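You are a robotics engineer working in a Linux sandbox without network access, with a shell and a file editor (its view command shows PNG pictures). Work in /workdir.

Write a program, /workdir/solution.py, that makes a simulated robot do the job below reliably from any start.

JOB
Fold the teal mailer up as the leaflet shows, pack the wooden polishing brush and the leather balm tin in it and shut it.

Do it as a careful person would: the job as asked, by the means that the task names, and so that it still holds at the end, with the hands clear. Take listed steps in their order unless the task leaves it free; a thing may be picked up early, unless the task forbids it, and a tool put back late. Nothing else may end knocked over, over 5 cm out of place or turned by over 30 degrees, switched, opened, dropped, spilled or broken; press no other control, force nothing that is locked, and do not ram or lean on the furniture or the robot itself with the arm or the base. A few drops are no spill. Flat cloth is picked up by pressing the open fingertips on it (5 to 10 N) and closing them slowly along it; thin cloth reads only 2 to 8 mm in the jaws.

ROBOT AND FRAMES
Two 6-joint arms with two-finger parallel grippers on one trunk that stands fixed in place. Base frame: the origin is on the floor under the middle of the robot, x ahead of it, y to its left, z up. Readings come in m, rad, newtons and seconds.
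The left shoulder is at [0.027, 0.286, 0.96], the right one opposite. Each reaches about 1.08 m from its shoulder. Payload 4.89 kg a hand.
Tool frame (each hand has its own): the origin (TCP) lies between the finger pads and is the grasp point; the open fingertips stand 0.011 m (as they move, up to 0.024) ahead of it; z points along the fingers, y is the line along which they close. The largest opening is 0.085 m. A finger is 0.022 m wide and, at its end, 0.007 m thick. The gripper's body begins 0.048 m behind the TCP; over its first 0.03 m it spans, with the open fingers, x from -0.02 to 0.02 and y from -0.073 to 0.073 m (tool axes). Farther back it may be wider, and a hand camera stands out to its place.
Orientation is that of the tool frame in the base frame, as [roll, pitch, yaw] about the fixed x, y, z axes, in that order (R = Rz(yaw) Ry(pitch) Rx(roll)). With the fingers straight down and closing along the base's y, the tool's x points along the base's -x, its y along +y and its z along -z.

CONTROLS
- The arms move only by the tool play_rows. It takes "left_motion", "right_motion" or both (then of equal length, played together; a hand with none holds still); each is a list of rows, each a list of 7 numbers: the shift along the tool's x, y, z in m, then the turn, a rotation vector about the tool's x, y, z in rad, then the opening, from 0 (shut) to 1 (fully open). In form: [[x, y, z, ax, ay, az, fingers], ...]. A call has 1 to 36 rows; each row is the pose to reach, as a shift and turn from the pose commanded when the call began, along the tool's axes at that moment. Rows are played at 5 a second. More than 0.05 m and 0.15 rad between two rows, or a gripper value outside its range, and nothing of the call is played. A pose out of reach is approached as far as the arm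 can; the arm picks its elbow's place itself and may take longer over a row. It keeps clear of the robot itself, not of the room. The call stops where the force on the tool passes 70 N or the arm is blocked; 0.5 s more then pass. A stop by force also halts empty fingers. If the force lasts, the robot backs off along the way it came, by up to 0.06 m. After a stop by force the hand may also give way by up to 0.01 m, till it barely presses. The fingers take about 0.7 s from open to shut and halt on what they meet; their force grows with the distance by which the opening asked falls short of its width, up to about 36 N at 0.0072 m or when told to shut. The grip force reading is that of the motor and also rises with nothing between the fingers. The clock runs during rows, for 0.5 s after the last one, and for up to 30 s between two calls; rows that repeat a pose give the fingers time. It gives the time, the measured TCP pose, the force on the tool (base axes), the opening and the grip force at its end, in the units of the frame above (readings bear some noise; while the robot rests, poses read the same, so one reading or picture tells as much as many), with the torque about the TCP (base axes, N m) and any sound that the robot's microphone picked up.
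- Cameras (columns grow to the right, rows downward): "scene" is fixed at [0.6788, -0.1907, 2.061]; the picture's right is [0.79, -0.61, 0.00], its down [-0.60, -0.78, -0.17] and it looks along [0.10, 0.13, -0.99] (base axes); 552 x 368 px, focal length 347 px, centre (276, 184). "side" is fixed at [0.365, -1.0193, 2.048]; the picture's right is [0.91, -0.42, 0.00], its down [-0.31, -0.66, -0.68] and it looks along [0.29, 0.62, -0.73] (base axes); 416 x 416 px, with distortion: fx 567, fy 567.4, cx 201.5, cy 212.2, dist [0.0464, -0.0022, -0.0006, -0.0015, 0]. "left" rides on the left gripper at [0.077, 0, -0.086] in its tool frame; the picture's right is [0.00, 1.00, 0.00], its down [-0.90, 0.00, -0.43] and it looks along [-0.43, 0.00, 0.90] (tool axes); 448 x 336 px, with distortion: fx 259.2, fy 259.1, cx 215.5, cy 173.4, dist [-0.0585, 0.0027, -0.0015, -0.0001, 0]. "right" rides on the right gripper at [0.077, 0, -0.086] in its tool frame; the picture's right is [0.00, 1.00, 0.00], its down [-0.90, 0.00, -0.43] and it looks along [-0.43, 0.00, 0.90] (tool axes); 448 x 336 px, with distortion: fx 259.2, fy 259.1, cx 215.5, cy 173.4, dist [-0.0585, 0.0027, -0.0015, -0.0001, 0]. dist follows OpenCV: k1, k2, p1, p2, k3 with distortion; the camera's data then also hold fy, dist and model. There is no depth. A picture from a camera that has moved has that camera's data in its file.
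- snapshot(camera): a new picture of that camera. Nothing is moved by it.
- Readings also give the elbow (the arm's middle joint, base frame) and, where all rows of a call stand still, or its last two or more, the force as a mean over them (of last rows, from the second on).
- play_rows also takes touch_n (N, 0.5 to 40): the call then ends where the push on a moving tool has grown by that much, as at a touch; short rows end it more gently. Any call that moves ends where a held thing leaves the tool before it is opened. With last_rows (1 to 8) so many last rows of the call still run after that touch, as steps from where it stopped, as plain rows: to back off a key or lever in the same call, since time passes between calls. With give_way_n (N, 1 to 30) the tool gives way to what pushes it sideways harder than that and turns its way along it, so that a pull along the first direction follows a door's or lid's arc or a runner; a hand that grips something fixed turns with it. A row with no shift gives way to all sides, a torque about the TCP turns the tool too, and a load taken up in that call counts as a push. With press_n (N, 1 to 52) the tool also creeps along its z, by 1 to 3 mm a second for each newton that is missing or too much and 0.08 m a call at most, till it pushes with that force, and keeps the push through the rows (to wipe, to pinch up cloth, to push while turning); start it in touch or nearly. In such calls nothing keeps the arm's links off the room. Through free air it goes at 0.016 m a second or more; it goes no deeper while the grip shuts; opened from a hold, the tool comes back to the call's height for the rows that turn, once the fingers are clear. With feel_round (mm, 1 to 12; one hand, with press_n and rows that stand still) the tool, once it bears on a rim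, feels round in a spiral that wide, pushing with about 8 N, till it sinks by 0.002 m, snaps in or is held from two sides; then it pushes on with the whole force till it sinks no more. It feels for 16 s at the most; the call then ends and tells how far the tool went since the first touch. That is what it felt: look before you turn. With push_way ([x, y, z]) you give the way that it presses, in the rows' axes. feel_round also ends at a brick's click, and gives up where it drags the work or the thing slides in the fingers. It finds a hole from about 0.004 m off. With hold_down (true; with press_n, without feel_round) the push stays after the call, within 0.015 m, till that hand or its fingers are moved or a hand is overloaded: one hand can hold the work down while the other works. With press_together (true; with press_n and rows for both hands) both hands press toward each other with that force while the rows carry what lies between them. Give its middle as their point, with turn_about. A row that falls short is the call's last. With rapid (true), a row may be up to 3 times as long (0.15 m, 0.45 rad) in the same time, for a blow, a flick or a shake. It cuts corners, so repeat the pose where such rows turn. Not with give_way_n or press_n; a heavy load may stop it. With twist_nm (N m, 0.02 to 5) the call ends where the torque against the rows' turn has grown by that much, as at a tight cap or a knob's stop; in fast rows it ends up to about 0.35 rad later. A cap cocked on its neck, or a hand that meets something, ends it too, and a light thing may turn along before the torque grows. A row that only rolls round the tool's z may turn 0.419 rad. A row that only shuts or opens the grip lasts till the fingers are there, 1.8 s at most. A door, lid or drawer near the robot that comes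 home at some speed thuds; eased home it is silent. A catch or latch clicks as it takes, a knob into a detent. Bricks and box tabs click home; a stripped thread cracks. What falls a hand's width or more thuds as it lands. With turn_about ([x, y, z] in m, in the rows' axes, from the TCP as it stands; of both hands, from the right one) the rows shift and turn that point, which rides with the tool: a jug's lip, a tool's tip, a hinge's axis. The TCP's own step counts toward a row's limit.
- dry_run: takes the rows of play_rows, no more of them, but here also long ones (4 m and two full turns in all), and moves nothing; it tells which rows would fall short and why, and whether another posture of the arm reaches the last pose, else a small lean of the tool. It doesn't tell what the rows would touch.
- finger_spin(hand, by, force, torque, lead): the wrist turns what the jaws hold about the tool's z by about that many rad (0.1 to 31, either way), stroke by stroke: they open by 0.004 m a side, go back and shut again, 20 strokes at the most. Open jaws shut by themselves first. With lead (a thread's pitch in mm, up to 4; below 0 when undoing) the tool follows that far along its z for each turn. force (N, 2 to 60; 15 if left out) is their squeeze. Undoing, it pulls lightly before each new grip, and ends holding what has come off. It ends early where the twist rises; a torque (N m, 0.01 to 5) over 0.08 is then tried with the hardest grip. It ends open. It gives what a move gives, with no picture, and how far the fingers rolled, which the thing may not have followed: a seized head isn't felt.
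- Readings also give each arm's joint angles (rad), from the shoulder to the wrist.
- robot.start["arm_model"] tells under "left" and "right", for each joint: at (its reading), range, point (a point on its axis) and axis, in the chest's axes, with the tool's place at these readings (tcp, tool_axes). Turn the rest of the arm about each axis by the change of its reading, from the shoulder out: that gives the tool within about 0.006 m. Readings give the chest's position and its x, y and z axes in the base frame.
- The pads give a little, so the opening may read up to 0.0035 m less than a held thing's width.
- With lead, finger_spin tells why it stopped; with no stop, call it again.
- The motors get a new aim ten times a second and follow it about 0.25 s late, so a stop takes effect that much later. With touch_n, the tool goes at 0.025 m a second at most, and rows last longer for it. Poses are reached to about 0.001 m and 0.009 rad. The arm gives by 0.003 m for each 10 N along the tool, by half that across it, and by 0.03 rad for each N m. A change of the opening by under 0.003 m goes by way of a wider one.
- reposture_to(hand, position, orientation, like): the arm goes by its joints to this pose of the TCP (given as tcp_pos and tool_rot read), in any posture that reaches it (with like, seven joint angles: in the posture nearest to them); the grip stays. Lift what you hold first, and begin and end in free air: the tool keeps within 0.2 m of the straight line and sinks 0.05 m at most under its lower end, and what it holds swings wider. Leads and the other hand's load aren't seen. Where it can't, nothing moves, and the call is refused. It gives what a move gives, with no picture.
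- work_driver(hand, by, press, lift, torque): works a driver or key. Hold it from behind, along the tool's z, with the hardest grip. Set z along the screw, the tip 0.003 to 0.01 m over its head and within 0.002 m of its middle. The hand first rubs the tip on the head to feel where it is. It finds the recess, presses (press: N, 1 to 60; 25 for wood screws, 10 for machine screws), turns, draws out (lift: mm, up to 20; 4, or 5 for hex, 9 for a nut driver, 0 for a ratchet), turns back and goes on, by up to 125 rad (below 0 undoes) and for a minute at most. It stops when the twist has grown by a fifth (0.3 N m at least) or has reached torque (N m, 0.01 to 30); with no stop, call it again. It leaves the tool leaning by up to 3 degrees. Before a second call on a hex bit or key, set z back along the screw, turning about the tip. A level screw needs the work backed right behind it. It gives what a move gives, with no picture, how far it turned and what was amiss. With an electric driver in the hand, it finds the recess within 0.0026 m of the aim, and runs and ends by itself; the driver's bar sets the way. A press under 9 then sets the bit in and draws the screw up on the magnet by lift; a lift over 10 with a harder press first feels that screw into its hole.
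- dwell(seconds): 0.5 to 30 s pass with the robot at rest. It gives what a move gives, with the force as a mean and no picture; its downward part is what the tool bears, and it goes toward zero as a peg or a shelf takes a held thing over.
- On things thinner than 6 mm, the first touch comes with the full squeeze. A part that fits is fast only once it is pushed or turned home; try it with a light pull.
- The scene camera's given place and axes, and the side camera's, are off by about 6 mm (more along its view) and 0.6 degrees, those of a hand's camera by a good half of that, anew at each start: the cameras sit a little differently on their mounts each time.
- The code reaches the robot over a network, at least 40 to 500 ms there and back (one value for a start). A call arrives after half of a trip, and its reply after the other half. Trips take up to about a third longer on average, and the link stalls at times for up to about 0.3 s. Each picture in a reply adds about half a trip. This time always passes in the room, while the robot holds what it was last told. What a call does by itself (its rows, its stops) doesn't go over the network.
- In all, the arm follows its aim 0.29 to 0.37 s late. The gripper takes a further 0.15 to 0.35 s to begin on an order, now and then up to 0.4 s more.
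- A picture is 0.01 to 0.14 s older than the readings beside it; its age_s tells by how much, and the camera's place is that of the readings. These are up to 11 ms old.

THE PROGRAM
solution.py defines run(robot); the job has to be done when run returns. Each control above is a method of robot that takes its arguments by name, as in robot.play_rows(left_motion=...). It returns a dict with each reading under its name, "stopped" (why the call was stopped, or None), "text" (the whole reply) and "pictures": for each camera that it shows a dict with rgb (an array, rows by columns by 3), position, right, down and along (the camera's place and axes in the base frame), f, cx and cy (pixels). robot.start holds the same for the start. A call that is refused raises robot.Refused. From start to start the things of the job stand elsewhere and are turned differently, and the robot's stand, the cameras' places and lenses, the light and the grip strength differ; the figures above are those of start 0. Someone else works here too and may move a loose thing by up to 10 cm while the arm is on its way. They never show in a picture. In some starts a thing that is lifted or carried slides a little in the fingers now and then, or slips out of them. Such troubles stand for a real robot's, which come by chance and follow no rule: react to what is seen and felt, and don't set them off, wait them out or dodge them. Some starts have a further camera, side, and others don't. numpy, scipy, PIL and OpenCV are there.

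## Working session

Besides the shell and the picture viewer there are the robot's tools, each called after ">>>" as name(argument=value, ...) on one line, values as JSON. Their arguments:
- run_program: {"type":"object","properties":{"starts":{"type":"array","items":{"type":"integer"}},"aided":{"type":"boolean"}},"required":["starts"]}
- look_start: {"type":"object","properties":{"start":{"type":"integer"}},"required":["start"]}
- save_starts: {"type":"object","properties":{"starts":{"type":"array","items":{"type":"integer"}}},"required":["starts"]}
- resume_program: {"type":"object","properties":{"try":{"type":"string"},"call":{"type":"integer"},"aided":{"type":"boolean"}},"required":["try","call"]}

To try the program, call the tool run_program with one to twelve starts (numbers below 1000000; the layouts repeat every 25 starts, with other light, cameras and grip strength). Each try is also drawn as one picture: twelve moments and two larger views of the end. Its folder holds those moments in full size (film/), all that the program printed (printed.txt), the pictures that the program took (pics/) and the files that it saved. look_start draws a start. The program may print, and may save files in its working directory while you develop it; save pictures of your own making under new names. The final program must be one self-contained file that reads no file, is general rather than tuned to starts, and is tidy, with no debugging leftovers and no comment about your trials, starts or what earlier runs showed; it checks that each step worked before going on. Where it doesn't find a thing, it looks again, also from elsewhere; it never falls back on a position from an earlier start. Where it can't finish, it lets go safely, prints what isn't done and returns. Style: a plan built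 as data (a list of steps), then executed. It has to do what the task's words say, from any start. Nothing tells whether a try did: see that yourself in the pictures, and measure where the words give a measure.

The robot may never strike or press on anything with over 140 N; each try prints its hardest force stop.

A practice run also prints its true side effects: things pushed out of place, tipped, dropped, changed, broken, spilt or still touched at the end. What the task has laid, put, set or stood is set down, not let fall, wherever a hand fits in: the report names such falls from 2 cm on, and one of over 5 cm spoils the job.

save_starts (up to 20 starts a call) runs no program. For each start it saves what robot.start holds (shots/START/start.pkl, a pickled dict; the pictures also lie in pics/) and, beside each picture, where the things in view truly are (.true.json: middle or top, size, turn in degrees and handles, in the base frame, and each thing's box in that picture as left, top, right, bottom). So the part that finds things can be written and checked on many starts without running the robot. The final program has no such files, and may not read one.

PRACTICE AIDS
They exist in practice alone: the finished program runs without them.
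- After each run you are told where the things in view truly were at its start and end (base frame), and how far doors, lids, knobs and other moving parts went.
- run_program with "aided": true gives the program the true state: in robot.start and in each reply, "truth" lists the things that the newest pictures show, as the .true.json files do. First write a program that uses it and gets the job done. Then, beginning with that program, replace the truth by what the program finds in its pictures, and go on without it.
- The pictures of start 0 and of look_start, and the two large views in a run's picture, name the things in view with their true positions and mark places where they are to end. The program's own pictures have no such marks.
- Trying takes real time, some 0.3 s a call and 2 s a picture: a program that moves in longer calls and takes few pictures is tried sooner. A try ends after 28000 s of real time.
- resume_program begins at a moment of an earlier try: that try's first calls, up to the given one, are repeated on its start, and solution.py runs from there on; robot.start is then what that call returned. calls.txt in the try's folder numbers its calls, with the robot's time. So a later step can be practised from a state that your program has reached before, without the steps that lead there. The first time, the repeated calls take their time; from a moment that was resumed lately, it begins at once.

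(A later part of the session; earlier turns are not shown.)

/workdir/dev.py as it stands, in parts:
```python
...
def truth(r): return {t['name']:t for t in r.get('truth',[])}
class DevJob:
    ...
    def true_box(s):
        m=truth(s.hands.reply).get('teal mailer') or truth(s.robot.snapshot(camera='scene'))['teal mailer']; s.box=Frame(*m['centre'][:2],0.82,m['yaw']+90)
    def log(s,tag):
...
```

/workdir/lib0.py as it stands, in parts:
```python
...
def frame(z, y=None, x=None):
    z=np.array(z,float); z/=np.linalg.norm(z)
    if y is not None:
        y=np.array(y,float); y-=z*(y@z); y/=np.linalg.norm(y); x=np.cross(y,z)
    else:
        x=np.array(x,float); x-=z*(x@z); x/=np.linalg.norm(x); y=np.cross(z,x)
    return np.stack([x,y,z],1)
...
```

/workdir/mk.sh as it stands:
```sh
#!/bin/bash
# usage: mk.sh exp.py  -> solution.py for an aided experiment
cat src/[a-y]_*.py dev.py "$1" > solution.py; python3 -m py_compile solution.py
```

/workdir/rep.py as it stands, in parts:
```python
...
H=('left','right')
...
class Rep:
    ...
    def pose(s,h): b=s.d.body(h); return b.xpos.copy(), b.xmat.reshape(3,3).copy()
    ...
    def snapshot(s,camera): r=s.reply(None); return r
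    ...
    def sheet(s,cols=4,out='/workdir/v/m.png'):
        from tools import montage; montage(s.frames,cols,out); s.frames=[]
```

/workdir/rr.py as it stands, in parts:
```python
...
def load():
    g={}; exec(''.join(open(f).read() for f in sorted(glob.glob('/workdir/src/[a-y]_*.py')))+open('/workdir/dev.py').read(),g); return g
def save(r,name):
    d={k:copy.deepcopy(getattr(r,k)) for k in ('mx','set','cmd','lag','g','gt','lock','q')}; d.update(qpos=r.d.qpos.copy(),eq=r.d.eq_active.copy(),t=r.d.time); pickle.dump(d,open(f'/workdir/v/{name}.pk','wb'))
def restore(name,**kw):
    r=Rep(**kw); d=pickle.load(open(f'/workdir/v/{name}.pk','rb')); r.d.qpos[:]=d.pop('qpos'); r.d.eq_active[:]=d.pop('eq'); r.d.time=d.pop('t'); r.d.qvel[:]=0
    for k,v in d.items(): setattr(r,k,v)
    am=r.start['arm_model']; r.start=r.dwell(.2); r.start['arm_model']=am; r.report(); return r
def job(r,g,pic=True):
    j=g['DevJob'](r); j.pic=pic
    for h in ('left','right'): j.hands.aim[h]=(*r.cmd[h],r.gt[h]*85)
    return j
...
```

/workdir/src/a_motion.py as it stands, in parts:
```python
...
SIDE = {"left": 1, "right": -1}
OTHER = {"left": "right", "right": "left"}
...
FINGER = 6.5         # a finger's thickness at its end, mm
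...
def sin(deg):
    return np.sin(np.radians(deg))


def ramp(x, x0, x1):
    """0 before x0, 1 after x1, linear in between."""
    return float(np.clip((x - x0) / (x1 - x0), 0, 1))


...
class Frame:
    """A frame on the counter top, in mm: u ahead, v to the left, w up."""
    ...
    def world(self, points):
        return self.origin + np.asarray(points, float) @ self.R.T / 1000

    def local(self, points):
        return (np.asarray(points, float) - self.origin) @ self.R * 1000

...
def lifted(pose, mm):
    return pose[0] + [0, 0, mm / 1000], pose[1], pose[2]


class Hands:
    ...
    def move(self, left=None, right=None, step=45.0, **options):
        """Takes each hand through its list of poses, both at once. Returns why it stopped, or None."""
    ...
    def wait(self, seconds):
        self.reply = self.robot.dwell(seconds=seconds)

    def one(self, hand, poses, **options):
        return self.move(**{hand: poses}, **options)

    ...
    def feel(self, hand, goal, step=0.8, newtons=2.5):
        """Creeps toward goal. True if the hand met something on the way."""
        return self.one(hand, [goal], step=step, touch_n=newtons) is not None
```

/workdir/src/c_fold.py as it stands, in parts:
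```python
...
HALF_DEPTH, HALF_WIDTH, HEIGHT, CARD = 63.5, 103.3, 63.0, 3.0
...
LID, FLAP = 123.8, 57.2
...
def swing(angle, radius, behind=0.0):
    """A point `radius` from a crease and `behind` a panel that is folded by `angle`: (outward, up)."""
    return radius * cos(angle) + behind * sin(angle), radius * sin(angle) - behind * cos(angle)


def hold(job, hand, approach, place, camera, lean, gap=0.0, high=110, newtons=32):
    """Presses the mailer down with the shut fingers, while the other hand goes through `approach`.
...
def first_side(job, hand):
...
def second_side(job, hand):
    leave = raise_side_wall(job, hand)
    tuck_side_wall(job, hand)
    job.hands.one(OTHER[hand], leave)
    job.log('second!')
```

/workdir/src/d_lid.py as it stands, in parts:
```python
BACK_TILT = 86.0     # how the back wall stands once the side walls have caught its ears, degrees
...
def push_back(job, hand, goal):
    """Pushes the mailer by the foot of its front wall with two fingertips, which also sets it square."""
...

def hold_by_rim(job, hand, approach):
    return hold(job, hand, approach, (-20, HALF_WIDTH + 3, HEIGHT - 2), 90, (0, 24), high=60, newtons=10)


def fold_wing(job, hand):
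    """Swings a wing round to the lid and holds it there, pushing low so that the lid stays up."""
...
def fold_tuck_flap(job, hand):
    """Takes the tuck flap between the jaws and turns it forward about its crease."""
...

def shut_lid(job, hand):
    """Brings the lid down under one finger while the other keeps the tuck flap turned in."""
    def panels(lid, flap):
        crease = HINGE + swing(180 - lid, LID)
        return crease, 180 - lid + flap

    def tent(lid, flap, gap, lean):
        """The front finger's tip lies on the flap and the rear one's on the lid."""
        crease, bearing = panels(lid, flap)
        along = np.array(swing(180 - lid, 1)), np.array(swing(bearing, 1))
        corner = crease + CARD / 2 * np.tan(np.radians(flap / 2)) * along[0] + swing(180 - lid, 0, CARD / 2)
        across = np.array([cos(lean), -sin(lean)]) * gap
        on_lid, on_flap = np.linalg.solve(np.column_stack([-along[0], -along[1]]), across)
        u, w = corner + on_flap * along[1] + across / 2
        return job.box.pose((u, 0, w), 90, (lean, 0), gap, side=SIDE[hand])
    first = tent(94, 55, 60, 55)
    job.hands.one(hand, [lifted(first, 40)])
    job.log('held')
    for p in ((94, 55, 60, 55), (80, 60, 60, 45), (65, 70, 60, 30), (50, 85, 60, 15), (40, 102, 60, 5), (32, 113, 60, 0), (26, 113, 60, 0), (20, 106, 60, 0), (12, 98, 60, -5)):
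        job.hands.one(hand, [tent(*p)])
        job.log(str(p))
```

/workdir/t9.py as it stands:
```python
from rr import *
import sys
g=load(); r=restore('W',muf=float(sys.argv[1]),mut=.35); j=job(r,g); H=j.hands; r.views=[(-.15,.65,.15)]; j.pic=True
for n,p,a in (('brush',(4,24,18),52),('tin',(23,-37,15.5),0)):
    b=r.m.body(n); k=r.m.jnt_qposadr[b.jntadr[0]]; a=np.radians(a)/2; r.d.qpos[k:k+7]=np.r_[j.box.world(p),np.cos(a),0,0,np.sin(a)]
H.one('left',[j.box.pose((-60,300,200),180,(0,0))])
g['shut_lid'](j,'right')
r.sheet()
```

View /workdir/v/m.png

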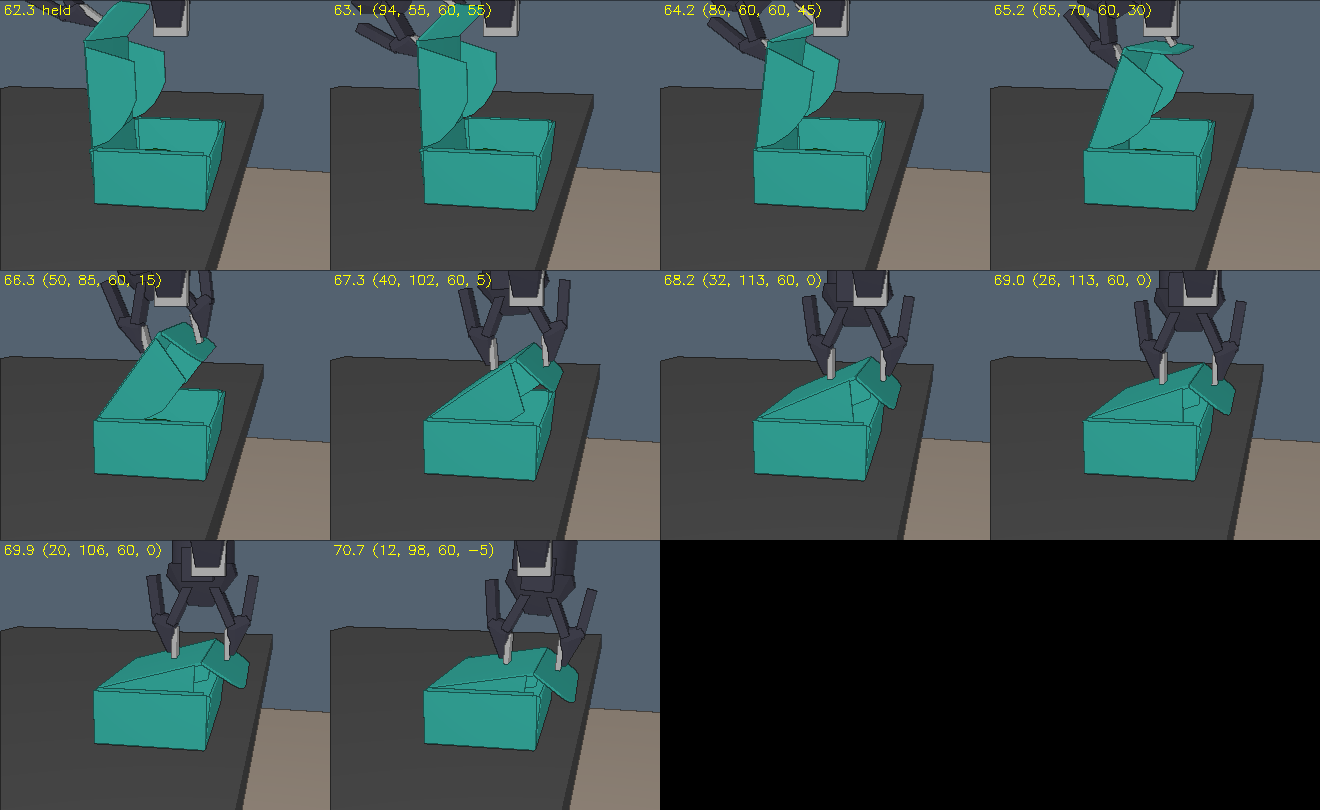

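```bash
cd /workdir; python3 - <<'E'
s=open('src/d_lid.py').read()
b=s.index('def shut_lid')
s=s[:b]+'''def shut_lid(job, hand):
    """Brings the lid down pinched between two fingertips, one on it and one on the tuck flap, which so stays turned in."""
    def spots(lid, flap, on_lid=42, on_flap=36):
        hinge = np.array([HALF_DEPTH, CARD / 2]) + swing(90 - (90 - BACK_TILT) * ramp(lid, 70, 90), HEIGHT)
        return (hinge + swing(180 - lid, LID - on_lid, CARD / 2),
                hinge + swing(180 - lid, LID) + swing(180 - lid + flap, on_flap, CARD / 2))

    def at(spot, finger, gap, lean):
        return job.box.pose((spot[0], 0, spot[1]), 90, (lean, 0), gap, (0, finger * gap / 2), SIDE[hand])

    def on_flap(lid, flap, gap, lean):
        slope = max(0, lid - flap - lean)
        return lifted(at(spots(lid, flap)[1], -1, gap, lean), FINGER * sin(slope))

    def pinch(lid, flap):
        rear, front = spots(lid, flap)
        du, dw = rear - front
        return at(rear, 1, np.hypot(du, dw), -np.degrees(np.arctan2(dw, du)))

    def on_lid(lid, gap, lean):
        return at(spots(lid, 90)[0], 1, gap, lean)
    job.hands.one(hand, [lifted(on_flap(92, 45, 70, 0), 45), lifted(on_flap(92, 45, 70, 0), 10)])
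    for p in (on_flap(92, 45, 70, 0),on_flap(90, 62, 70, 0), on_flap(86, 80, 70, 3), on_flap(78, 90, 66, 8), on_flap(69, 90, 62, 12), pinch(60, 90), pinch(52, 96), pinch(45, 104),
              pinch(39, 112), pinch(34, 118), pinch(28, 118), pinch(22, 116), on_lid(20, 55, -10), on_lid(14, 65, 0), on_lid(7, 65, 8), on_lid(0, 65, 12), on_lid(-3, 65, 12), on_lid(20,65,12)):
        job.hands.one(hand, [p])
        job.log('')
'''
open('src/d_lid.py','w').write(s)
E
sed -i 's/^H.one(.left.,.*/H.one("left",[j.box.pose((-60,300,200),180,(0,0))]); r.q["right"]=np.array([.29,.76,0,.74,1.43,1.55,-1.28])/; s/r.sheet()/r.frames=r.frames[0:18:2]+r.frames[-3::]; r.sheet()/' t9.py; python3 t9.py .7 | sed 's/lfe.*ri=[0-9]*//; s/L .0, 0, 0.//' | paste - - | cut -c1-190
```

```text
 t=62 ([0, 0, 1], 0, 0) F=85 B=85 Lid=4 T=47  lw=93 rw=93  R [0, 0, 0] w 0 70 	   contacts right foll>tuck flap:1 | gap 135 
 t=63 ([0, 0, 1], 0, 0) F=85 B=85 Lid=7 T=58  lw=93 rw=93  R [0, 0, 2] w 0 70 	   contacts right pad>tuck flap:1 | gap 219 
 t=64 ([0, 0, 1], 0, 0) F=85 B=85 Lid=11 T=75  lw=93 rw=93  R [0, 0, 3] w 0 70 	   contacts right pad>tuck flap:3 | gap 217 
 t=64 ([0, 0, 1], 0, 0) F=85 B=87 Lid=16 T=85  lw=93 rw=93  R [-1, 0, 4] r[0, 0, 2] w 0 66 	   contacts right pad>tuck flap:4 | gap 214 
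 t=65 ([0, 0, 1], 0, 0) F=85 B=90 Lid=21 T=86  lw=93 rw=93  R [-2, 0, 4] w 0 62 	   contacts right pad>tuck flap:4 | gap 211 
 t=66 ([1, 0, 1], 0, 0) F=85 B=91 Lid=30 T=86  lw=93 rw=93  R [-2, 0, 4] w 0 58 	   contacts right pad>tuck flap:4 | gap 210 
 t=67 ([8, 0, 1], 0, 0) F=85 B=91 Lid=40 T=84  lw=93 rw=93  R [-2, 0, 3] w 0 55 	   contacts right pad>tuck flap:4, right pad>lid:3 | gap 199 
 t=68 ([21, 0, 1], 0, 0) F=85 B=91 Lid=53 T=66  lw=93 rw=93  R [-1, 0, 2] w 0 51 	   contacts right pad>lid:4, right pad>tuck flap:4 | gap 193 
 t=69 ([26, 0, 1], 0, 0) F=85 B=91 Lid=60 T=65  lw=93 rw=93  R [-1, 0, 2] w 0 46 	   contacts right pad>tuck flap:3, right pad>lid:2 | gap 190 
 t=70 ([30, 0, 1], 0, 0) F=85 B=91 Lid=64 T=64  lw=93 rw=93  R [-1, 0, 1] w 0 43 	   contacts right pad>tuck flap:2 | gap 190 
 t=71 ([30, 0, 1], 0, 0) F=85 B=91 Lid=69 T=62  lw=93 rw=93  R [-1, 0, 1] w 0 43 	   contacts right pad>tuck flap:2 | gap 191 
 t=72 ([30, 0, 1], 0, 0) F=85 B=91 Lid=75 T=59  lw=93 rw=93  R [-1, 0, 1] w 0 44 	   contacts right pad>tuck flap:2 | gap 197 
 t=73 ([28, 0, 1], 0, 0) F=85 B=91 Lid=74 T=49  lw=93 rw=93  R [1, 0, 1] w 0 55 	   contacts right pad>tuck flap:1, right pad>lid:1 | gap 191 
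 t=74 ([25, 0, 1], 0, 0) F=85 B=91 Lid=78 T=49  lw=93 rw=93  R [1, 0, 1] w 0 65 	   contacts right pad>lid:2 | gap 191 
 t=75 ([25, 0, 1], 0, 0) F=85 B=91 Lid=83 T=49  lw=93 rw=93  R [1, 0, 1] w 0 65 	   contacts right pad>lid:2 | gap 191 
 t=76 ([25, 0, 1], 0, 0) F=85 B=91 Lid=86 T=27  lw=93 rw=93  R [1, 0, 12] r[0, 0, 5] w 0 65 	   contacts right pad>lid:12 | gap 195 
 t=77 ([25, 0, 1], 0, 0) F=85 B=91 Lid=87 T=17  lw=93 rw=93  R [0, 0, 18] r[0, 0, 7] w 0 65 	   contacts right pad>lid:18 | gap 197 
 t=78 ([25, 0, 1], 0, 0) F=85 B=91 Lid=74 T=49  lw=93 rw=93  R [1, 0, 1] w 0 65 	   contacts right pad>lid:17 | gap 196 
```

View /workdir/v/m.png

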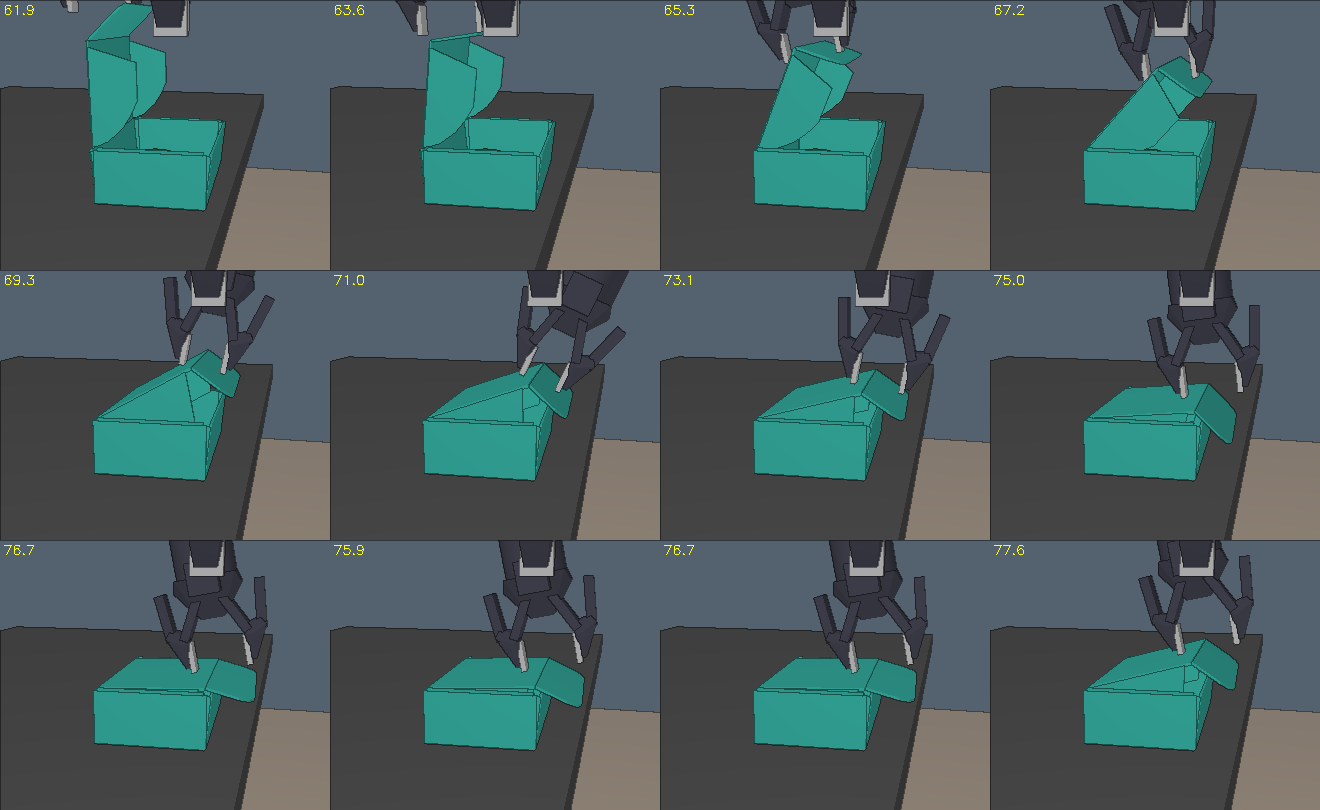

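```bash
cd /workdir; python3 - <<'E'
s=open('src/d_lid.py').read()
s=s.replace("""def hold_by_rim(job, hand, approach):
    return hold(job, hand, approach, (-20, HALF_WIDTH + 3, HEIGHT - 2), 90, (0, 24), high=60, newtons=10)""","""def hold_by_rim(job, hand, approach):
    return hold(job, hand, approach, (-10, HALF_WIDTH + 4, HEIGHT - 2), 90, (0, 25), high=60, newtons=16)""")
s=s.replace("job.box.pose((spot[0], 0, spot[1])","job.box.pose((spot[0], -10, spot[1])")
s=s.replace("    job.hands.one(hand, [lifted(on_flap(92, 45, 70, 0), 45), lifted(on_flap(92, 45, 70, 0), 10)])","    leave = hold_by_rim(job, OTHER[hand], [lifted(on_flap(92, 45, 70, 0), 45), lifted(on_flap(92, 45, 70, 0), 10)])")
open('src/d_lid.py','w').write(s)
E
python3 t9.py .7 | sed 's/lfe.*ri=[0-9]*//; s/contacts//' | paste - - | cut -c1-210
```

```text
 t=65 ([0, 0, 1], 0, 0) F=85 B=85 Lid=4 T=47  lw=93 rw=93 L [0, 2, 13] R [0, 0, 0] l[0, 1, 6] w 0 70 	    left pad>left wall top:14, right foll>tuck flap:1 | gap 109 
 t=66 ([0, 0, 1], 0, 0) F=85 B=85 Lid=7 T=58  lw=93 rw=93 L [0, 3, 13] R [0, 0, 2] l[0, 2, 6] w 0 70 	    left pad>left wall top:13, right pad>tuck flap:1 | gap 121 
 t=67 ([0, 0, 1], 0, 0) F=85 B=85 Lid=11 T=75  lw=93 rw=93 L [0, 3, 12] R [0, 0, 3] l[0, 2, 5] w -0 70 	    right pad>tuck flap:3, left pad>left wall top:13 | gap 109 
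 t=68 ([0, -1, 1], 0, 0) F=85 B=86 Lid=18 T=83  lw=93 rw=93 L [0, 4, 12] R [-1, -1, 4] l[0, 2, 5] r[0, 0, 2] w 0 66 	    right pad>tuck flap:4, left pad>left wall top:12 | gap 101 
 t=69 ([0, -1, 1], 0, 0) F=85 B=88 Lid=25 T=83  lw=93 rw=93 L [0, 4, 11] R [-1, -1, 4] l[0, 2, 5] w 0 62 	    right pad>tuck flap:4, left pad>left wall top:12 | gap 96 
 t=70 ([0, -1, 1], 0, 0) F=85 B=88 Lid=34 T=83  lw=93 rw=93 L [0, 4, 11] R [-2, -1, 4] l[0, 2, 5] w 0 58 	    right pad>tuck flap:4, left pad>left wall top:12 | gap 92 
 t=71 ([1, -1, 1], 0, 0) F=85 B=88 Lid=42 T=88  lw=93 rw=93 L [0, 4, 11] R [-3, -1, 3] l[0, 2, 5] w 0 55 	    right pad>tuck flap:4, left pad>left wall top:12, right pad>lid:2 | gap 89 
 t=72 ([1, -2, 1], 0, 0) F=85 B=88 Lid=49 T=94  lw=93 rw=93 L [0, 4, 11] R [-3, -1, 3] l[0, 2, 5] w 0 51 	    right pad>tuck flap:5, left pad>left wall top:12, right pad>lid:5 | gap 85 
 t=73 ([1, -2, 1], 0, 0) F=85 B=85 Lid=58 T=98  lw=93 rw=93 L [0, 4, 10] R [-3, -1, 3] l[0, 2, 5] w 0 47 	    right pad>tuck flap:5, left pad>left wall top:11, right pad>lid:6 | gap 82 
 t=74 ([2, -2, 1], 0, 0) F=85 B=85 Lid=64 T=103  lw=93 rw=93 L [0, 4, 10] R [-3, -1, 2] l[0, 2, 5] w 0 44 	    right pad>lid:5, right pad>tuck flap:5, left pad>left wall top:11 | gap 79 
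 t=74 ([2, -2, 1], 0, 0) F=85 B=85 Lid=69 T=102  lw=93 rw=93 L [0, 4, 10] R [-3, -1, 2] l[0, 2, 5] w 0 44 	    right pad>lid:2, right pad>tuck flap:5, left pad>left wall top:11 | gap 77 
 t=75 ([2, -3, 1], 1, 0) F=85 B=84 Lid=75 T=99  lw=93 rw=93 L [1, 4, 10] R [-3, -2, 2] l[0, 2, 4] w 0 45 	    right pad>lid:2, right pad>tuck flap:5, left pad>left wall top:11 | gap 75 
 t=77 ([2, -3, 1], 1, 0) F=84 B=86 Lid=75 T=92  lw=93 rw=93 L [0, 4, 10] R [1, -1, 3] l[0, 2, 4] w -0 55 	    right pad>lid:5, right pad>tuck flap:4, left pad>left wall top:11 | gap 75 
 t=78 ([2, -3, 1], 1, 0) F=84 B=88 Lid=78 T=93  lw=93 rw=93 L [0, 4, 10] R [1, 0, 3] l[0, 2, 4] w -0 65 	    right pad>lid:3, left pad>left wall top:10 | gap 77 
 t=78 ([2, -3, 1], 1, 0) F=84 B=88 Lid=85 T=91  lw=93 rw=93 L [0, 4, 9] R [0, -1, 3] l[0, 2, 4] w -0 65 	    right pad>lid:3, left pad>left wall top:10 | gap 75 
 t=79 ([2, -4, 1], 1, 0) F=84 B=88 Lid=92 T=86  lw=93 rw=93 L [0, 3, 8] R [0, -1, 2] l[0, 2, 3] w -0 65 	    right pad>lid:3, left pad>left wall top:10, left pad>left outer wall:8 | gap 74 
 t=80 ([2, -4, 1], 1, 0) F=85 B=88 Lid=94 T=85  lw=93 rw=93 L [0, 3, 8] R [0, -1, 6] l[0, 2, 3] r[0, 0, 2] w -0 65 	    right pad>lid:6, left pad>left outer wall:8, left pad>left wall top:1 | gap 74 
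 t=81 ([2, -4, 1], 1, 0) F=85 B=88 Lid=94 T=86  lw=93 rw=93 L [0, 3, 8] R [0, 0, 0] l[0, 1, 3] w -0 65 	    right pad>lid:4, left pad>left outer wall:8 | gap 74 
```

```bash
cd /workdir; python3 - <<'E'
s=open('src/d_lid.py').read()
b=s.index('    for p in (on_flap(92')
s=s[:b]+'''    job.hands.one(hand, [on_flap(92, 45, 80, 0), on_flap(90, 62, 80, 0), on_flap(86, 80, 80, 3), on_flap(78, 90, 76, 8), on_flap(69, 92, 72, 12),
                         pinch(61, 94)])
    job.log('down')
    job.hands.one(hand, [pinch(54, 103), pinch(48, 114), pinch(43, 123), pinch(38, 127)])
    job.log('pinched')
    job.hands.one(hand, [pinch(33, 127), pinch(28, 125), pinch(24, 121)])
    job.log('in')
    job.hands.one(hand, [on_lid(22, 60, -12), on_lid(15, 70, 0), on_lid(8, 70, 8), on_lid(0, 70, 12), on_lid(-5, 70, 12)])
    job.log('shut')
    job.hands.wait(3)
    job.hands.move(**{hand: [on_lid(0, 70, 12), lifted(on_lid(0, 70, 12), 80)], OTHER[hand]: leave})
    job.log('rel')
'''
s=s.replace("on_lid=42, on_flap=36","on_lid=52, on_flap=37").replace("on_flap(92, 45, 70, 0)","on_flap(92, 45, 80, 0)")
open('src/d_lid.py','w').write(s)
E
cat > src/e_pack.py <<'E'


class Item:
    """A thing to pack: its size (mm), how it is held and where it goes in the mailer."""

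    def __init__(self, name, hand, length, width, height, place, camera, lean):
        self.name, self.hand, self.length, self.width, self.height = name, hand, length, width, height
        self.place, self.camera, self.lean = place, camera, lean

    def grip(self, frame, gap, back=0.0):
        """The hand's pose on the item that lies in `frame`, drawn back along the fingers by `back`."""
        ahead = (self.length - self.width) * 0.08
        return frame.pose((ahead - back * np.tan(np.radians(self.lean)), 0, self.height - 14 + back), 180, (-self.lean, 0), gap)

    def packed(self, box):
        return Frame(*box.world((*self.place, CARD)), box.yaw + self.camera - 180)


BRUSH = Item("wooden polishing brush", "right", 110, 32, 29, (4, 24), 232, 15)
TIN = Item("leather balm tin", "left", 54, 54, 24, (23, -37), 144, 20)


def shut(pose):
    return pose[0], pose[1], 0.0


def pick(job, item, frame):
    wide = item.width + 26
    job.hands.one(item.hand, [item.grip(frame, wide, 70), item.grip(frame, wide, 25)])
    job.hands.one(item.hand, [(*item.grip(frame, item.width)[:2], wide)], step=12)
    job.hands.one(item.hand, [shut(item.grip(frame, item.width))] * 2)
    job.log('gripped')
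    job.hands.one(item.hand, [shut(lifted(item.grip(frame, item.width), 15))])


def put(job, item):
    hands, hand, goal = job.hands, item.hand, item.packed(job.box)

    def carried(u, v, w):
        return shut(item.grip(Frame(*job.box.world((u, SIDE[hand] * v, w)), goal.yaw), item.width))
    hands.one(hand, [carried(0, 215, 15), carried(-35, 185, HEIGHT + 20), carried(-35, 60, HEIGHT + 20),
                     shut(item.grip(goal, item.width, HEIGHT + 15)), shut(item.grip(goal, item.width, 10))], step=25)
    job.log('over')
    hands.feel(hand, shut(item.grip(goal, item.width, -5)), step=2)
    job.log('down')
    p, R, _ = hands.aim[hand]
    hands.one(hand, [(p, R, item.width + 7)] * 2)
    job.log('open')
    hands.one(hand, [item.grip(goal, item.width + 7, 30), item.grip(goal, item.width + 7, 100),
                     job.box.pose((-80, 220, 150), 180, (-15, 0), item.width + 7, side=SIDE[hand])])
    job.log('out')
E
cat >> dev.py <<'E'
    def item(s,it):
        m=truth(s.hands.reply).get(it.name) or truth(s.robot.snapshot(camera='scene'))[it.name]
        print('  ',it.name,s.box.local(m['centre']).round(),m['yaw']+90-s.box.yaw,m.get('tilt'))
        return Frame(*m['centre'][:2],.82,(m['yaw']+180)%180-90 if it is BRUSH else 0)
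E
cat > t9.py <<'E'
from rr import *
import sys
g=load(); r=restore('W',muf=float(sys.argv[1]),mut=.35); j=job(r,g); H=j.hands; r.views=[(-.5,.25,.45)]; j.pic=True
r.q["right"]=np.array([.29,.76,0,.74,1.43,1.55,-1.28])
H.move(left=[j.box.pose((-60,300,200),180,(0,0))],right=[j.box.pose((-60,-300,200),180,(0,0))])
for it in (g['BRUSH'],g['TIN']):
    g['pick'](j,it,j.item(it)); g['put'](j,it); j.item(it); j.true_box()
save(r,'P')
r.frames=[r.frames[k] for k in (0,2,5,7)]
g['shut_lid'](j,'right')
r.sheet(3)
E
python3 t9.py .7 | sed 's/lfe.*ri=[0-9]*//; s/contacts//' | cut -c1-170
```

```text
   wooden polishing brush [ 138. -341.   15.] -2.4000000000000057 None
gripped t=63 ([0, 0, 1], 0, 0) F=85 B=85 Lid=3 T=44  lw=93 rw=93 L [0, 0, 0] R [0, 0, 0] w 0 32 
    right pad>brush:72 | gap 136 
over t=69 ([0, 0, 1], 0, 0) F=85 B=85 Lid=3 T=44  lw=93 rw=93 L [0, 0, 0] R [0, 0, 0] w 0 32 
    right pad>brush:72 | gap 210 
down t=71 ([0, 0, 1], 0, 0) F=85 B=85 Lid=3 T=44  lw=93 rw=93 L [0, 0, 0] R [0, 0, 0] w 0 32 the force on the tool changed by as much as was asked
    right pad>brush:72 | gap 214 
open t=73 ([1, -1, 1], 0, 0) F=85 B=85 Lid=3 T=44  lw=93 rw=93 L [0, 0, 0] R [0, 0, 0] w 0 39 
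    right pad>brush:72 | gap 215 
out t=76 ([1, -1, 1], 0, 0) F=85 B=85 Lid=3 T=44  lw=93 rw=93 L [0, 0, 0] R [0, 0, 0] w 0 39 
     | gap 205 
   wooden polishing brush [ 4. 24. 17.] 51.12304839829475 None
   leather balm tin [ 96. 336.  12.] 87.59999079445205 None
gripped t=80 ([0, 0, 1], 0, 0) F=85 B=85 Lid=3 T=44  lw=93 rw=93 L [0, 0, 0] R [0, 0, 0] w 54 39 
    left pad>tin:72 | gap 389 
over t=86 ([0, 0, 1], 0, 0) F=85 B=85 Lid=3 T=44  lw=93 rw=93 L [-3, 2, 16] R [0, 0, 0] l[-2, 1, 7] w 54 39 
    left pad>tin:74 | gap 113 
down t=87 ([0, 0, 1], 0, 0) F=85 B=85 Lid=3 T=44  lw=93 rw=93 L [0, 0, 2] R [0, 0, 0] w 54 39 the force on the tool changed by as much as was asked
    left pad>tin:74 | gap 129 
open t=88 ([0, 0, 1], 0, 0) F=85 B=85 Lid=3 T=44  lw=93 rw=93 L [0, 0, 0] R [0, 0, 0] w 61 39 
    left pad>tin:74 | gap 129 
out t=91 ([0, 0, 1], 0, 0) F=85 B=85 Lid=3 T=44  lw=93 rw=93 L [0, 0, 0] R [0, 0, 0] w 61 39 
     | gap 106 
   leather balm tin [ 21. -36.  15.] 51.38974065131019 None
down t=98 ([0, 0, 1], 0, 0) F=85 B=90 Lid=29 T=90  lw=93 rw=93 L [0, 3, 12] R [-2, -1, 4] l[0, 2, 5] r[-1, 0, 2] w 0 64 
    left pad>left wall top:14, right pad>tuck flap:5 | gap 90 
pinched t=100 ([1, -1, 1], 0, 0) F=85 B=90 Lid=52 T=122  lw=93 rw=93 L [0, 4, 12] R [-3, -1, 4] l[0, 2, 5] r[-1, 0, 2] w 0 45 
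    right pad>tuck flap:5, left pad>left wall top:13, right pad>lid:8 | gap 79 
in t=101 ([1, -1, 1], 0, 0) F=85 B=89 Lid=67 T=115  lw=93 rw=93 L [0, 4, 11] R [-2, -2, 3] l[0, 2, 5] w 0 49 
    right pad>lid:5, right pad>tuck flap:5, left pad>left wall top:12 | gap 73 
shut t=103 ([1, -1, 1], 0, 0) F=85 B=91 Lid=91 T=88  lw=93 rw=93 L [0, 4, 11] R [-1, -1, 10] l[0, 2, 5] r[0, 0, 4] w 0 70 
    right pad>lid:10, right pad>tuck flap:4, left pad>left wall top:12 | gap 72 
rel t=107 ([1, -2, 1], 0, 0) F=84 B=91 Lid=84 T=93  lw=93 rw=93 L [0, 0, 0] R [0, 0, 0] w 0 70 
    right pad>lid:10, left pad>left wall top:11 | gap 71 
```

View /workdir/v/m.png

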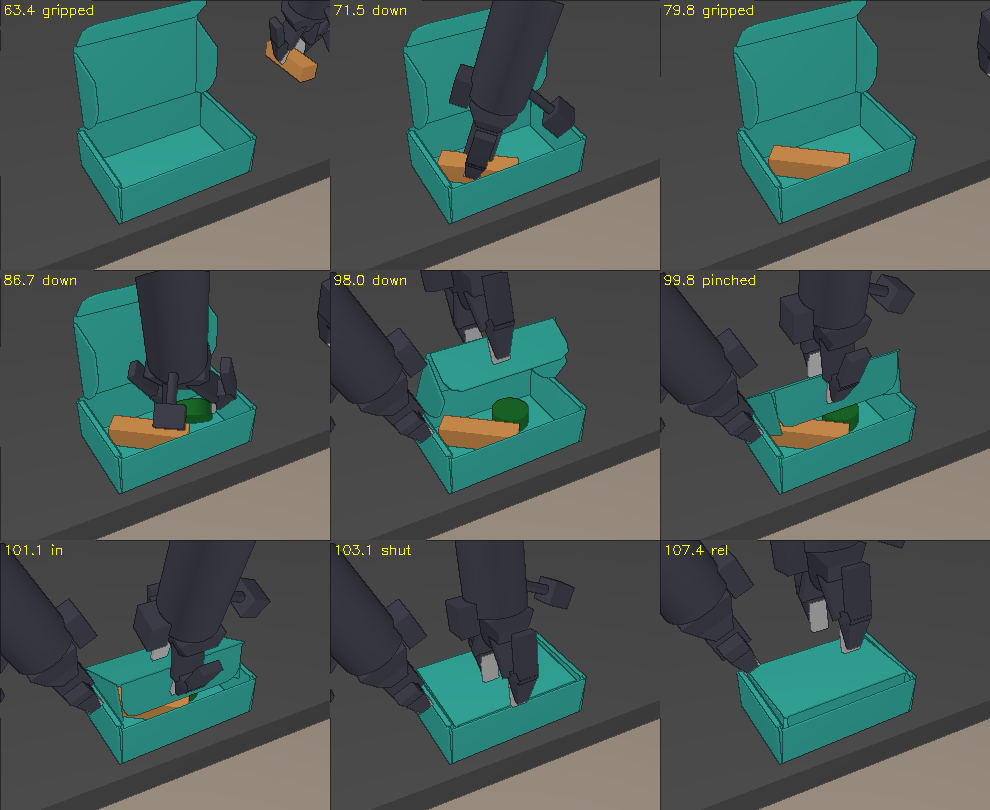

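```bash
cd /workdir; python3 - <<'E'
s=open('src/e_pack.py').read()
s=s.replace('''drawn back along the fingers by `back`."""
        ahead = (self.length - self.width) * 0.08
        return frame.pose((ahead - back * np.tan(np.radians(self.lean)), 0, self.height - 14 + back), 180, (-self.lean, 0), gap)''','''raised by `back`: straight up at first, then along the fingers."""
        ahead = (self.length - self.width) * 0.08 - max(0, back - 36) * np.tan(np.radians(self.lean))
        return frame.pose((ahead, 0, self.height - 14 + back), 180, (-self.lean, 0), gap)''')
s=s.replace("shut(item.grip(goal, item.width, HEIGHT + 15)), shut(item.grip(goal, item.width, 10))]","*(shut(item.grip(goal, item.width, back)) for back in (HEIGHT + 15, 36, 10))]")
open('src/e_pack.py','w').write(s)
E
cat > e2.py <<'E'
def run(robot):
    j=DevJob(robot); H=j.hands
    first_side(j,'left'); j.true_box()
    H.move(left=[j.box.pose((-20,140,150),90,(0,15))],right=[j.box.pose((-110,220,120),180,(-30,0),side=-1)])
    second_side(j,'right'); j.true_box()
    H.one('left',[j.box.pose((-60,240,170),180,(-15,10))])
    push_back(j,'right',Frame(.67,-.04,.82,0)); j.log('slid'); j.true_box()
    fold_wing(j,'left'); j.true_box()
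    fold_wing(j,'right'); j.true_box()
    fold_tuck_flap(j,'right'); j.log('flap!')
E
./mk.sh e2.py
```

```text
(no output)
```

>>> resume_program(try="018_start0", call=36, aided=true)

```text
start 0: the program ran to its end; ended at 283 s after 59 calls; force stops 0; side effects: none; picture: runs/025_start0/film.png
truly, at the start (base frame, m): teal mailer middle [0.723, -0.018, 0.821], turned -75.0 degrees; wooden polishing brush middle [0.771, -0.364, 0.834], turned -119.0 degrees; teal mailer inside top [0.726, -0.017, 0.823], turned -75.0 degrees; leather balm tin middle [0.752, 0.274, 0.832], turned -93.0 degrees; teal mailer left front ear middle [0.599, 0.083, 0.821], turned to -0.0 degrees (shut 90.0, open 0.0); teal mailer left inner wall middle [0.671, 0.179, 0.821], turned to 0.0 degrees (shut 90.0, open 0.0); teal mailer left wall top middle [0.68, 0.146, 0.821], turned to 0.0 degrees (shut 90.0, open 0.0); teal mailer left outer wall middle [0.688, 0.113, 0.821], turned to 0.0 degrees (shut 90.0, open 0.0); teal mailer front wall middle [0.63, -0.042, 0.821], turned to 0.0 degrees (shut 90.0, open 0.0); teal mailer left back ear middle [0.781, 0.13, 0.821], turned to 0.0 degrees (shut 90.0, open 0.0); teal mailer back wall middle [0.815, 0.006, 0.821], turned to -0.0 degrees (shut 90.0, open 0.0); yellow polishing cloth middle [0.741, -0.625, 0.842]; teal mailer left lid wing middle [0.878, 0.142, 0.821], turned to 0.0 degrees (shut 90.0, open 0.0)
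truly, at the end (base frame, m): teal mailer middle [0.673, -0.042, 0.821], turned -89.0 degrees; wooden polishing brush middle [0.771, -0.364, 0.834], turned -119.0 degrees; teal mailer inside top [0.677, -0.042, 0.823], turned -89.0 degrees; leather balm tin middle [0.752, 0.274, 0.832], turned -93.0 degrees; teal mailer left lid wing middle [0.725, 0.045, 0.95], turned to 101.8 degrees (shut 90.0, open 0.0); teal mailer left wall top middle [0.672, 0.058, 0.884], turned to 90.8 degrees (shut 90.0, open 0.0); teal mailer tuck flap middle [0.737, -0.042, 1.031], turned to 43.6 degrees (shut 90.0, open 0.0); teal mailer left outer wall middle [0.672, 0.061, 0.853], turned to 89.5 degrees (shut 90.0, open 0.0); teal mailer left inner wall middle [0.672, 0.054, 0.853], turned to 88.6 degrees (shut 90.0, open 0.0); teal mailer left front ear middle [0.634, 0.058, 0.854], turned to 89.5 degrees (shut 90.0, open 0.0); teal mailer left back ear middle [0.71, 0.058, 0.854], turned to 89.5 degrees (shut 90.0, open 0.0); teal mailer lid middle [0.748, -0.042, 0.946], turned to -1.3 degrees (shut 90.0, open 0.0); teal mailer right lid wing middle [0.726, -0.129, 0.95], turned to 101.8 degrees (shut 90.0, open 0.0); teal mailer front wall middle [0.607, -0.043, 0.853], turned to 85.4 degrees (shut 90.0, open 0.0); teal mailer back wall middle [0.74, -0.042, 0.853], turned to 85.5 degrees (shut 90.0, open 0.0); teal mailer right wall top middle [0.674, -0.143, 0.884], turned to 92.2 degrees (shut 90.0, open 0.0)
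truly, parts that move: teal mailer left front ear turns from 90 (shut) to 0 (open) degrees: -0 at the start, -0 to 109.7 on the way, 89.5 at the end; teal mailer left inner wall turns from 90 (shut) to 0 (open) degrees: 0 at the start, 0 to 110.3 on the way, 88.6 at the end; teal mailer left wall top turns from 90 (shut) to 0 (open) degrees: 0 at the start, 0 to 94.7 on the way, 90.8 at the end; teal mailer left outer wall turns from 90 (shut) to 0 (open) degrees: 0 at the start, 0 to 95.8 on the way, 89.5 at the end; teal mailer front wall turns from 90 (shut) to 0 (open) degrees: 0 at the start, 0 to 92.1 on the way, 85.4 at the end; teal mailer left back ear turns from 90 (shut) to 0 (open) degrees: 0 at the start, 0 to 109.8 on the way, 89.5 at the end; teal mailer back wall turns from 90 (shut) to 0 (open) degrees: -0 at the start, -0 to 91.2 on the way, 85.5 at the end; teal mailer left lid wing turns from 90 (shut) to 0 (open) degrees: 0 at the start, 0 to 172 on the way, 101.8 at the end
 -2] l[4, 0, 16] r[0, 3, -3] w 0 17 
shut t=193 ([10, 1, 1], 2, 0) F=86 B=86 lfe=90 rfe=90 lbe=90 rbe=90 lo=90 ro=90 lt=92 rt=71 li=87 ri=109 L [4, -1, 28] R [-1, 4, 16] l[4, 0, 16] r[2, 2, 7] w 0 10 
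pressed t=196 ([10, 1, 1], 2, 0) F=86 B=86 lfe=90 rfe=90 lbe=90 rbe=90 lo=90 ro=90 lt=92 rt=95 li=87 ri=86 L [5, -1, 28] R [-1, 3, 36] l[4, 0, 16] r[1, 1, 16] w 0 22  heard: click, click
rel t=199 ([9, 1, 1], 2, 0) F=86 B=86 lfe=90 lbe=90 rbe=90 lo=90 ro=90 lt=92 rt=94 li=87 ri=85 L [2, -1, 29] R [1, 0, 0] l[4, 0, 16] r[1, 0, 2] w 0 36 
second! t=201 ([9, 2, 1], 2, 0) lfe=90 rfe=90 rbe=90 lo=90 ro=90 lt=92 rt=94 li=87 ri=85 lw=7 L [-1, 0, 0] R [0, 0, 0] w 0 36 
slid t=214 ([2, -2, 1], 0, 0) F=86 B=86 lfe=90 rfe=90 lbe=90 rbe=90 lo=90 ro=90 lt=92 rt=94 li=87 L [0, 0, 0] R [0, 0, 0] w 0 80 
80 t=222 ([1, 0, 1], 0, 0) F=86 B=90 lfe=90 rfe=90 lbe=90 rbe=90 lo=90 ro=90 lt=92 rt=94 li=87 lw=74 L [2, 2, -1] R [1, 1, 29] l[3, 1, 2] r[1, -1, 14] w 0 0 
wing t=224 ([1, 0, 1], 0, 0) F=86 B=87 Lid=-3 rfe=90 lbe=90 rbe=90 lo=90 ro=90 lt=92 rt=93 li=88 lw=172 L [-3, 2, 1] R [0, -1, 30] r[1, -1, 14] w 0 0 
set t=230 ([1, 0, 1], 0, 0) F=86 B=87 Lid=-3 rfe=90 lbe=90 rbe=90 lo=90 ro=90 lt=92 rt=93 li=88 lw=172 L [-1, 1, 0] R [0, 0, 29] r[1, -1, 14] w 0 0 
rel t=236 ([0, 0, 1], 0, 0) F=85 B=87 lfe=90 rfe=90 lo=90 ro=90 lt=92 rt=93 lw=102 L [0, 0, 0] R [0, 0, -1] w 0 0 
80 t=246 ([0, 0, 1], 0, 0) F=85 B=91 lfe=90 rfe=90 lbe=90 rbe=90 lo=90 ro=90 lt=91 rt=93 li=88 rw=76 L [1, 2, 31] R [3, -2, 0] l[4, 0, 16] w 0 0 
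wing t=249 ([0, 0, 1], 0, 0) F=85 B=88 Lid=-3 lfe=90 lbe=90 rbe=90 lo=90 ro=90 lt=91 rt=92 li=88 rw=172 L [1, 2, 31] R [-3, -2, 0] l[4, 0, 16] w 0 0 
set t=255 ([0, -1, 1], 0, 0) F=85 B=88 Lid=-3 lfe=90 lbe=90 rbe=90 lo=90 ro=90 lt=91 rt=92 li=88 rw=172 L [1, 2, 31] R [-2, -1, -1] l[4, 0, 16] w 0 0 
rel t=262 ([0, 0, 1], 0, 0) F=85 B=88 lfe=90 lo=90 ro=90 lt=91 rt=92 li=89 lw=102 rw=102 L [0, 0, 0] R [0, 0, 0] w 0 0 
on flap t=273 ([0, 0, 1], 0, 0) F=85 B=87 Lid=-4 T=5 lfe=90 lbe=90 lo=90 lt=91 rt=92 li=89 lw=102 rw=102 L [0, 2, 14] R [-2, 0, 0] l[0, -1, 5] w 0 3 
flap t=276 ([2, -1, 1], 1, 0) F=85 B=86 T=90 lfe=90 lbe=90 lo=90 lt=91 rt=92 li=89 lw=102 rw=102 L [2, -1, 14] R [-1, -1, 3] l[1, -1, 5] r[-2, -1, 1] w 0 3 
rel t=282 ([1, 0, 1], 1, 0) F=85 B=86 T=44 lfe=90 lbe=90 lo=90 lt=91 rt=92 li=89 lw=102 rw=102 L [0, 0, 0] R [0, 0, 0] w 0 30 
flap! t=282 ([1, 0, 1], 1, 0) F=85 B=86 T=44 lfe=90 lbe=90 lo=90 lt=91 rt=92 li=89 lw=102 rw=102 L [0, 0, 0] R [0, 0, 0] w 0 30
```

```bash
cd /workdir; head -21 runs/025_start0/printed.txt | cut -c1-190; tail -4 runs/025_start0/calls.txt; cat > e3.py <<'E'
def run(robot):
    j=DevJob(robot); H=j.hands; j.log('start')
    H.move(left=[j.box.pose((-60,300,200),180,(0,0))],right=[j.box.pose((-100,-300,200),180,(0,0))])
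    for it in (BRUSH,TIN):
        pick(j,it,j.item(it)); put(j,it); j.item(it); j.true_box()
    j.log('packed!')
    shut_lid(j,'right')
    H.move(left=[j.box.pose((-60,300,200),180,(0,0))],right=[j.box.pose((-30,0,200),180,(0,0))])
    H.wait(5); j.log('end!'); robot.snapshot(camera='right')
E
./mk.sh e3.py
```

```text
held t=127 ([0, 0, 1], 0, 0) F=72 B=72 lfe=79 rfe=81 rbe=77 L [-1, 0, 0] R [-3, -2, 33] l[-2, -1, 2] r[4, -2, 16] w 0 0 
flat t=132 ([3, 0, 1], -2, 0) F=72 B=71 lfe=110 rfe=81 lbe=110 rbe=77 lo=96 lt=44 li=24 lw=7 L [-1, -1, 5] R [0, 0, 31] l[-3, -2, 3] r[5, -1, 16] w 54 0 
creased t=140 ([3, 0, 1], -2, 0) F=72 B=71 lfe=80 rfe=81 lbe=79 rbe=77 lo=53 lt=24 li=11 lw=7 L [-1, 1, 0] R [0, 0, 0] r[3, 0, -1] w 52 0 
on ears t=147 ([0, 0, 1], 0, 0) lfe=88 rfe=81 lbe=84 rbe=77 lo=51 lt=24 li=11 lw=7 L [0, 1, 0] R [0, 0, 6] r[0, -1, 2] w 52 41 
held t=151 ([0, 0, 1], 0, 0) lfe=88 rfe=80 lbe=86 rbe=77 lo=51 lt=24 li=11 lw=7 L [0, 0, 0] R [-1, -1, 9] r[-1, 0, 4] w 52 42 
flat t=153 ([0, 0, 1], 0, 0) F=92 lfe=90 rfe=81 lbe=90 rbe=77 lo=90 lt=66 li=24 lw=7 L [0, 1, 2] R [-2, -1, 9] r[-1, 0, 4] w 53 42 
down t=156 ([4, 0, 1], -2, 0) B=89 lfe=90 rfe=79 lbe=90 rbe=78 lo=88 lt=78 li=58 lw=7 L [-1, -1, 2] R [-1, 0, 8] r[-1, -1, 4] w 52 42 
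pinch t=159 ([5, 1, 4], -1, 1) B=90 lfe=90 rfe=78 lbe=90 rbe=76 lo=89 lt=73 li=99 lw=7 L [0, -2, -1] R [-1, 0, 6] r[-1, 0, 3] w 16 41 
shut t=162 ([4, 2, 1], -1, 0) B=90 lfe=90 rfe=76 lbe=90 rbe=74 lo=90 lt=70 li=110 lw=7 L [-1, 2, 16] R [0, 0, 6] l[-2, 2, 7] r[-1, 0, 3] w 10 41 
pressed t=165 ([4, 2, 1], -1, 0) B=90 lfe=90 rfe=76 lbe=90 rbe=74 lo=90 lt=95 li=86 lw=7 L [-5, 3, 36] R [0, -1, 5] l[-3, 1, 16] r[-1, -1, 3] w 22 41  heard: click, click
rel t=167 ([4, 2, 1], -1, 0) Lid=-2 lfe=90 rfe=76 lbe=90 rbe=74 lo=90 lt=94 li=86 lw=7 L [0, 0, 0] R [-1, 0, 6] l[-3, 1, 0] r[-1, -1, 3] w 36 41 
first! t=169 ([8, -1, 1], 1, 0) B=90 lfe=90 rfe=75 lbe=90 rbe=73 lo=90 lt=94 li=86 lw=7 L [1, 0, 0] R [0, -1, 0] l[-3, 1, 0] w 36 84 
held t=179 ([4, 2, 1], -2, 0) F=91 B=90 lfe=90 rfe=75 lbe=90 lo=90 lt=94 li=86 L [-3, -1, 30] R [0, 0, 0] l[1, 0, 16] r[-2, 2, 0] w 0 0 
flat t=184 ([10, 2, 1], 2, 0) F=85 B=85 lfe=90 rfe=90 lbe=90 rbe=90 lo=90 ro=90 lt=92 rt=68 li=87 ri=12 L [4, -1, 29] R [0, -1, 3] l[4, 0, 16] r[-1, -2, 1] w 0 53 
down t=187 ([10, 2, 1], 2, 0) F=85 B=85 lfe=90 rfe=90 lbe=90 rbe=90 lo=90 ro=90 lt=92 rt=96 li=87 ri=39 L [4, -1, 29] R [-2, 1, 1] l[4, 0, 16] w 0 53 
pinch t=190 ([10, 2, 1], 2, 0) F=86 B=86 lfe=90 rfe=90 lbe=90 rbe=90 lo=90 ro=89 lt=92 rt=76 li=87 ri=95 L [3, -1, 28] R [-1, 7, -2] l[4, 0, 16] r[0, 3, -3] w 0 17 
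shut t=193 ([10, 1, 1], 2, 0) F=86 B=86 lfe=90 rfe=90 lbe=90 rbe=90 lo=90 ro=90 lt=92 rt=71 li=87 ri=109 L [4, -1, 28] R [-1, 4, 16] l[4, 0, 16] r[2, 2, 7] w 0 10 
pressed t=196 ([10, 1, 1], 2, 0) F=86 B=86 lfe=90 rfe=90 lbe=90 rbe=90 lo=90 ro=90 lt=92 rt=95 li=87 ri=86 L [5, -1, 28] R [-1, 3, 36] l[4, 0, 16] r[1, 1, 16] w 0 22  heard: click, click
rel t=199 ([9, 1, 1], 2, 0) F=86 B=86 lfe=90 lbe=90 rbe=90 lo=90 ro=90 lt=92 rt=94 li=87 ri=85 L [2, -1, 29] R [1, 0, 0] l[4, 0, 16] r[1, 0, 2] w 0 36 
second! t=201 ([9, 2, 1], 2, 0) lfe=90 rfe=90 rbe=90 lo=90 ro=90 lt=92 rt=94 li=87 ri=85 lw=7 L [-1, 0, 0] R [0, 0, 0] w 0 36 
slid t=214 ([2, -2, 1], 0, 0) F=86 B=86 lfe=90 rfe=90 lbe=90 rbe=90 lo=90 ro=90 lt=92 rt=94 li=87 L [0, 0, 0] R [0, 0, 0] w 0 80 
92 279.6 s play_rows
93 281.6 s play_rows
94 282.1 s snapshot
95 282.9 s snapshot
```

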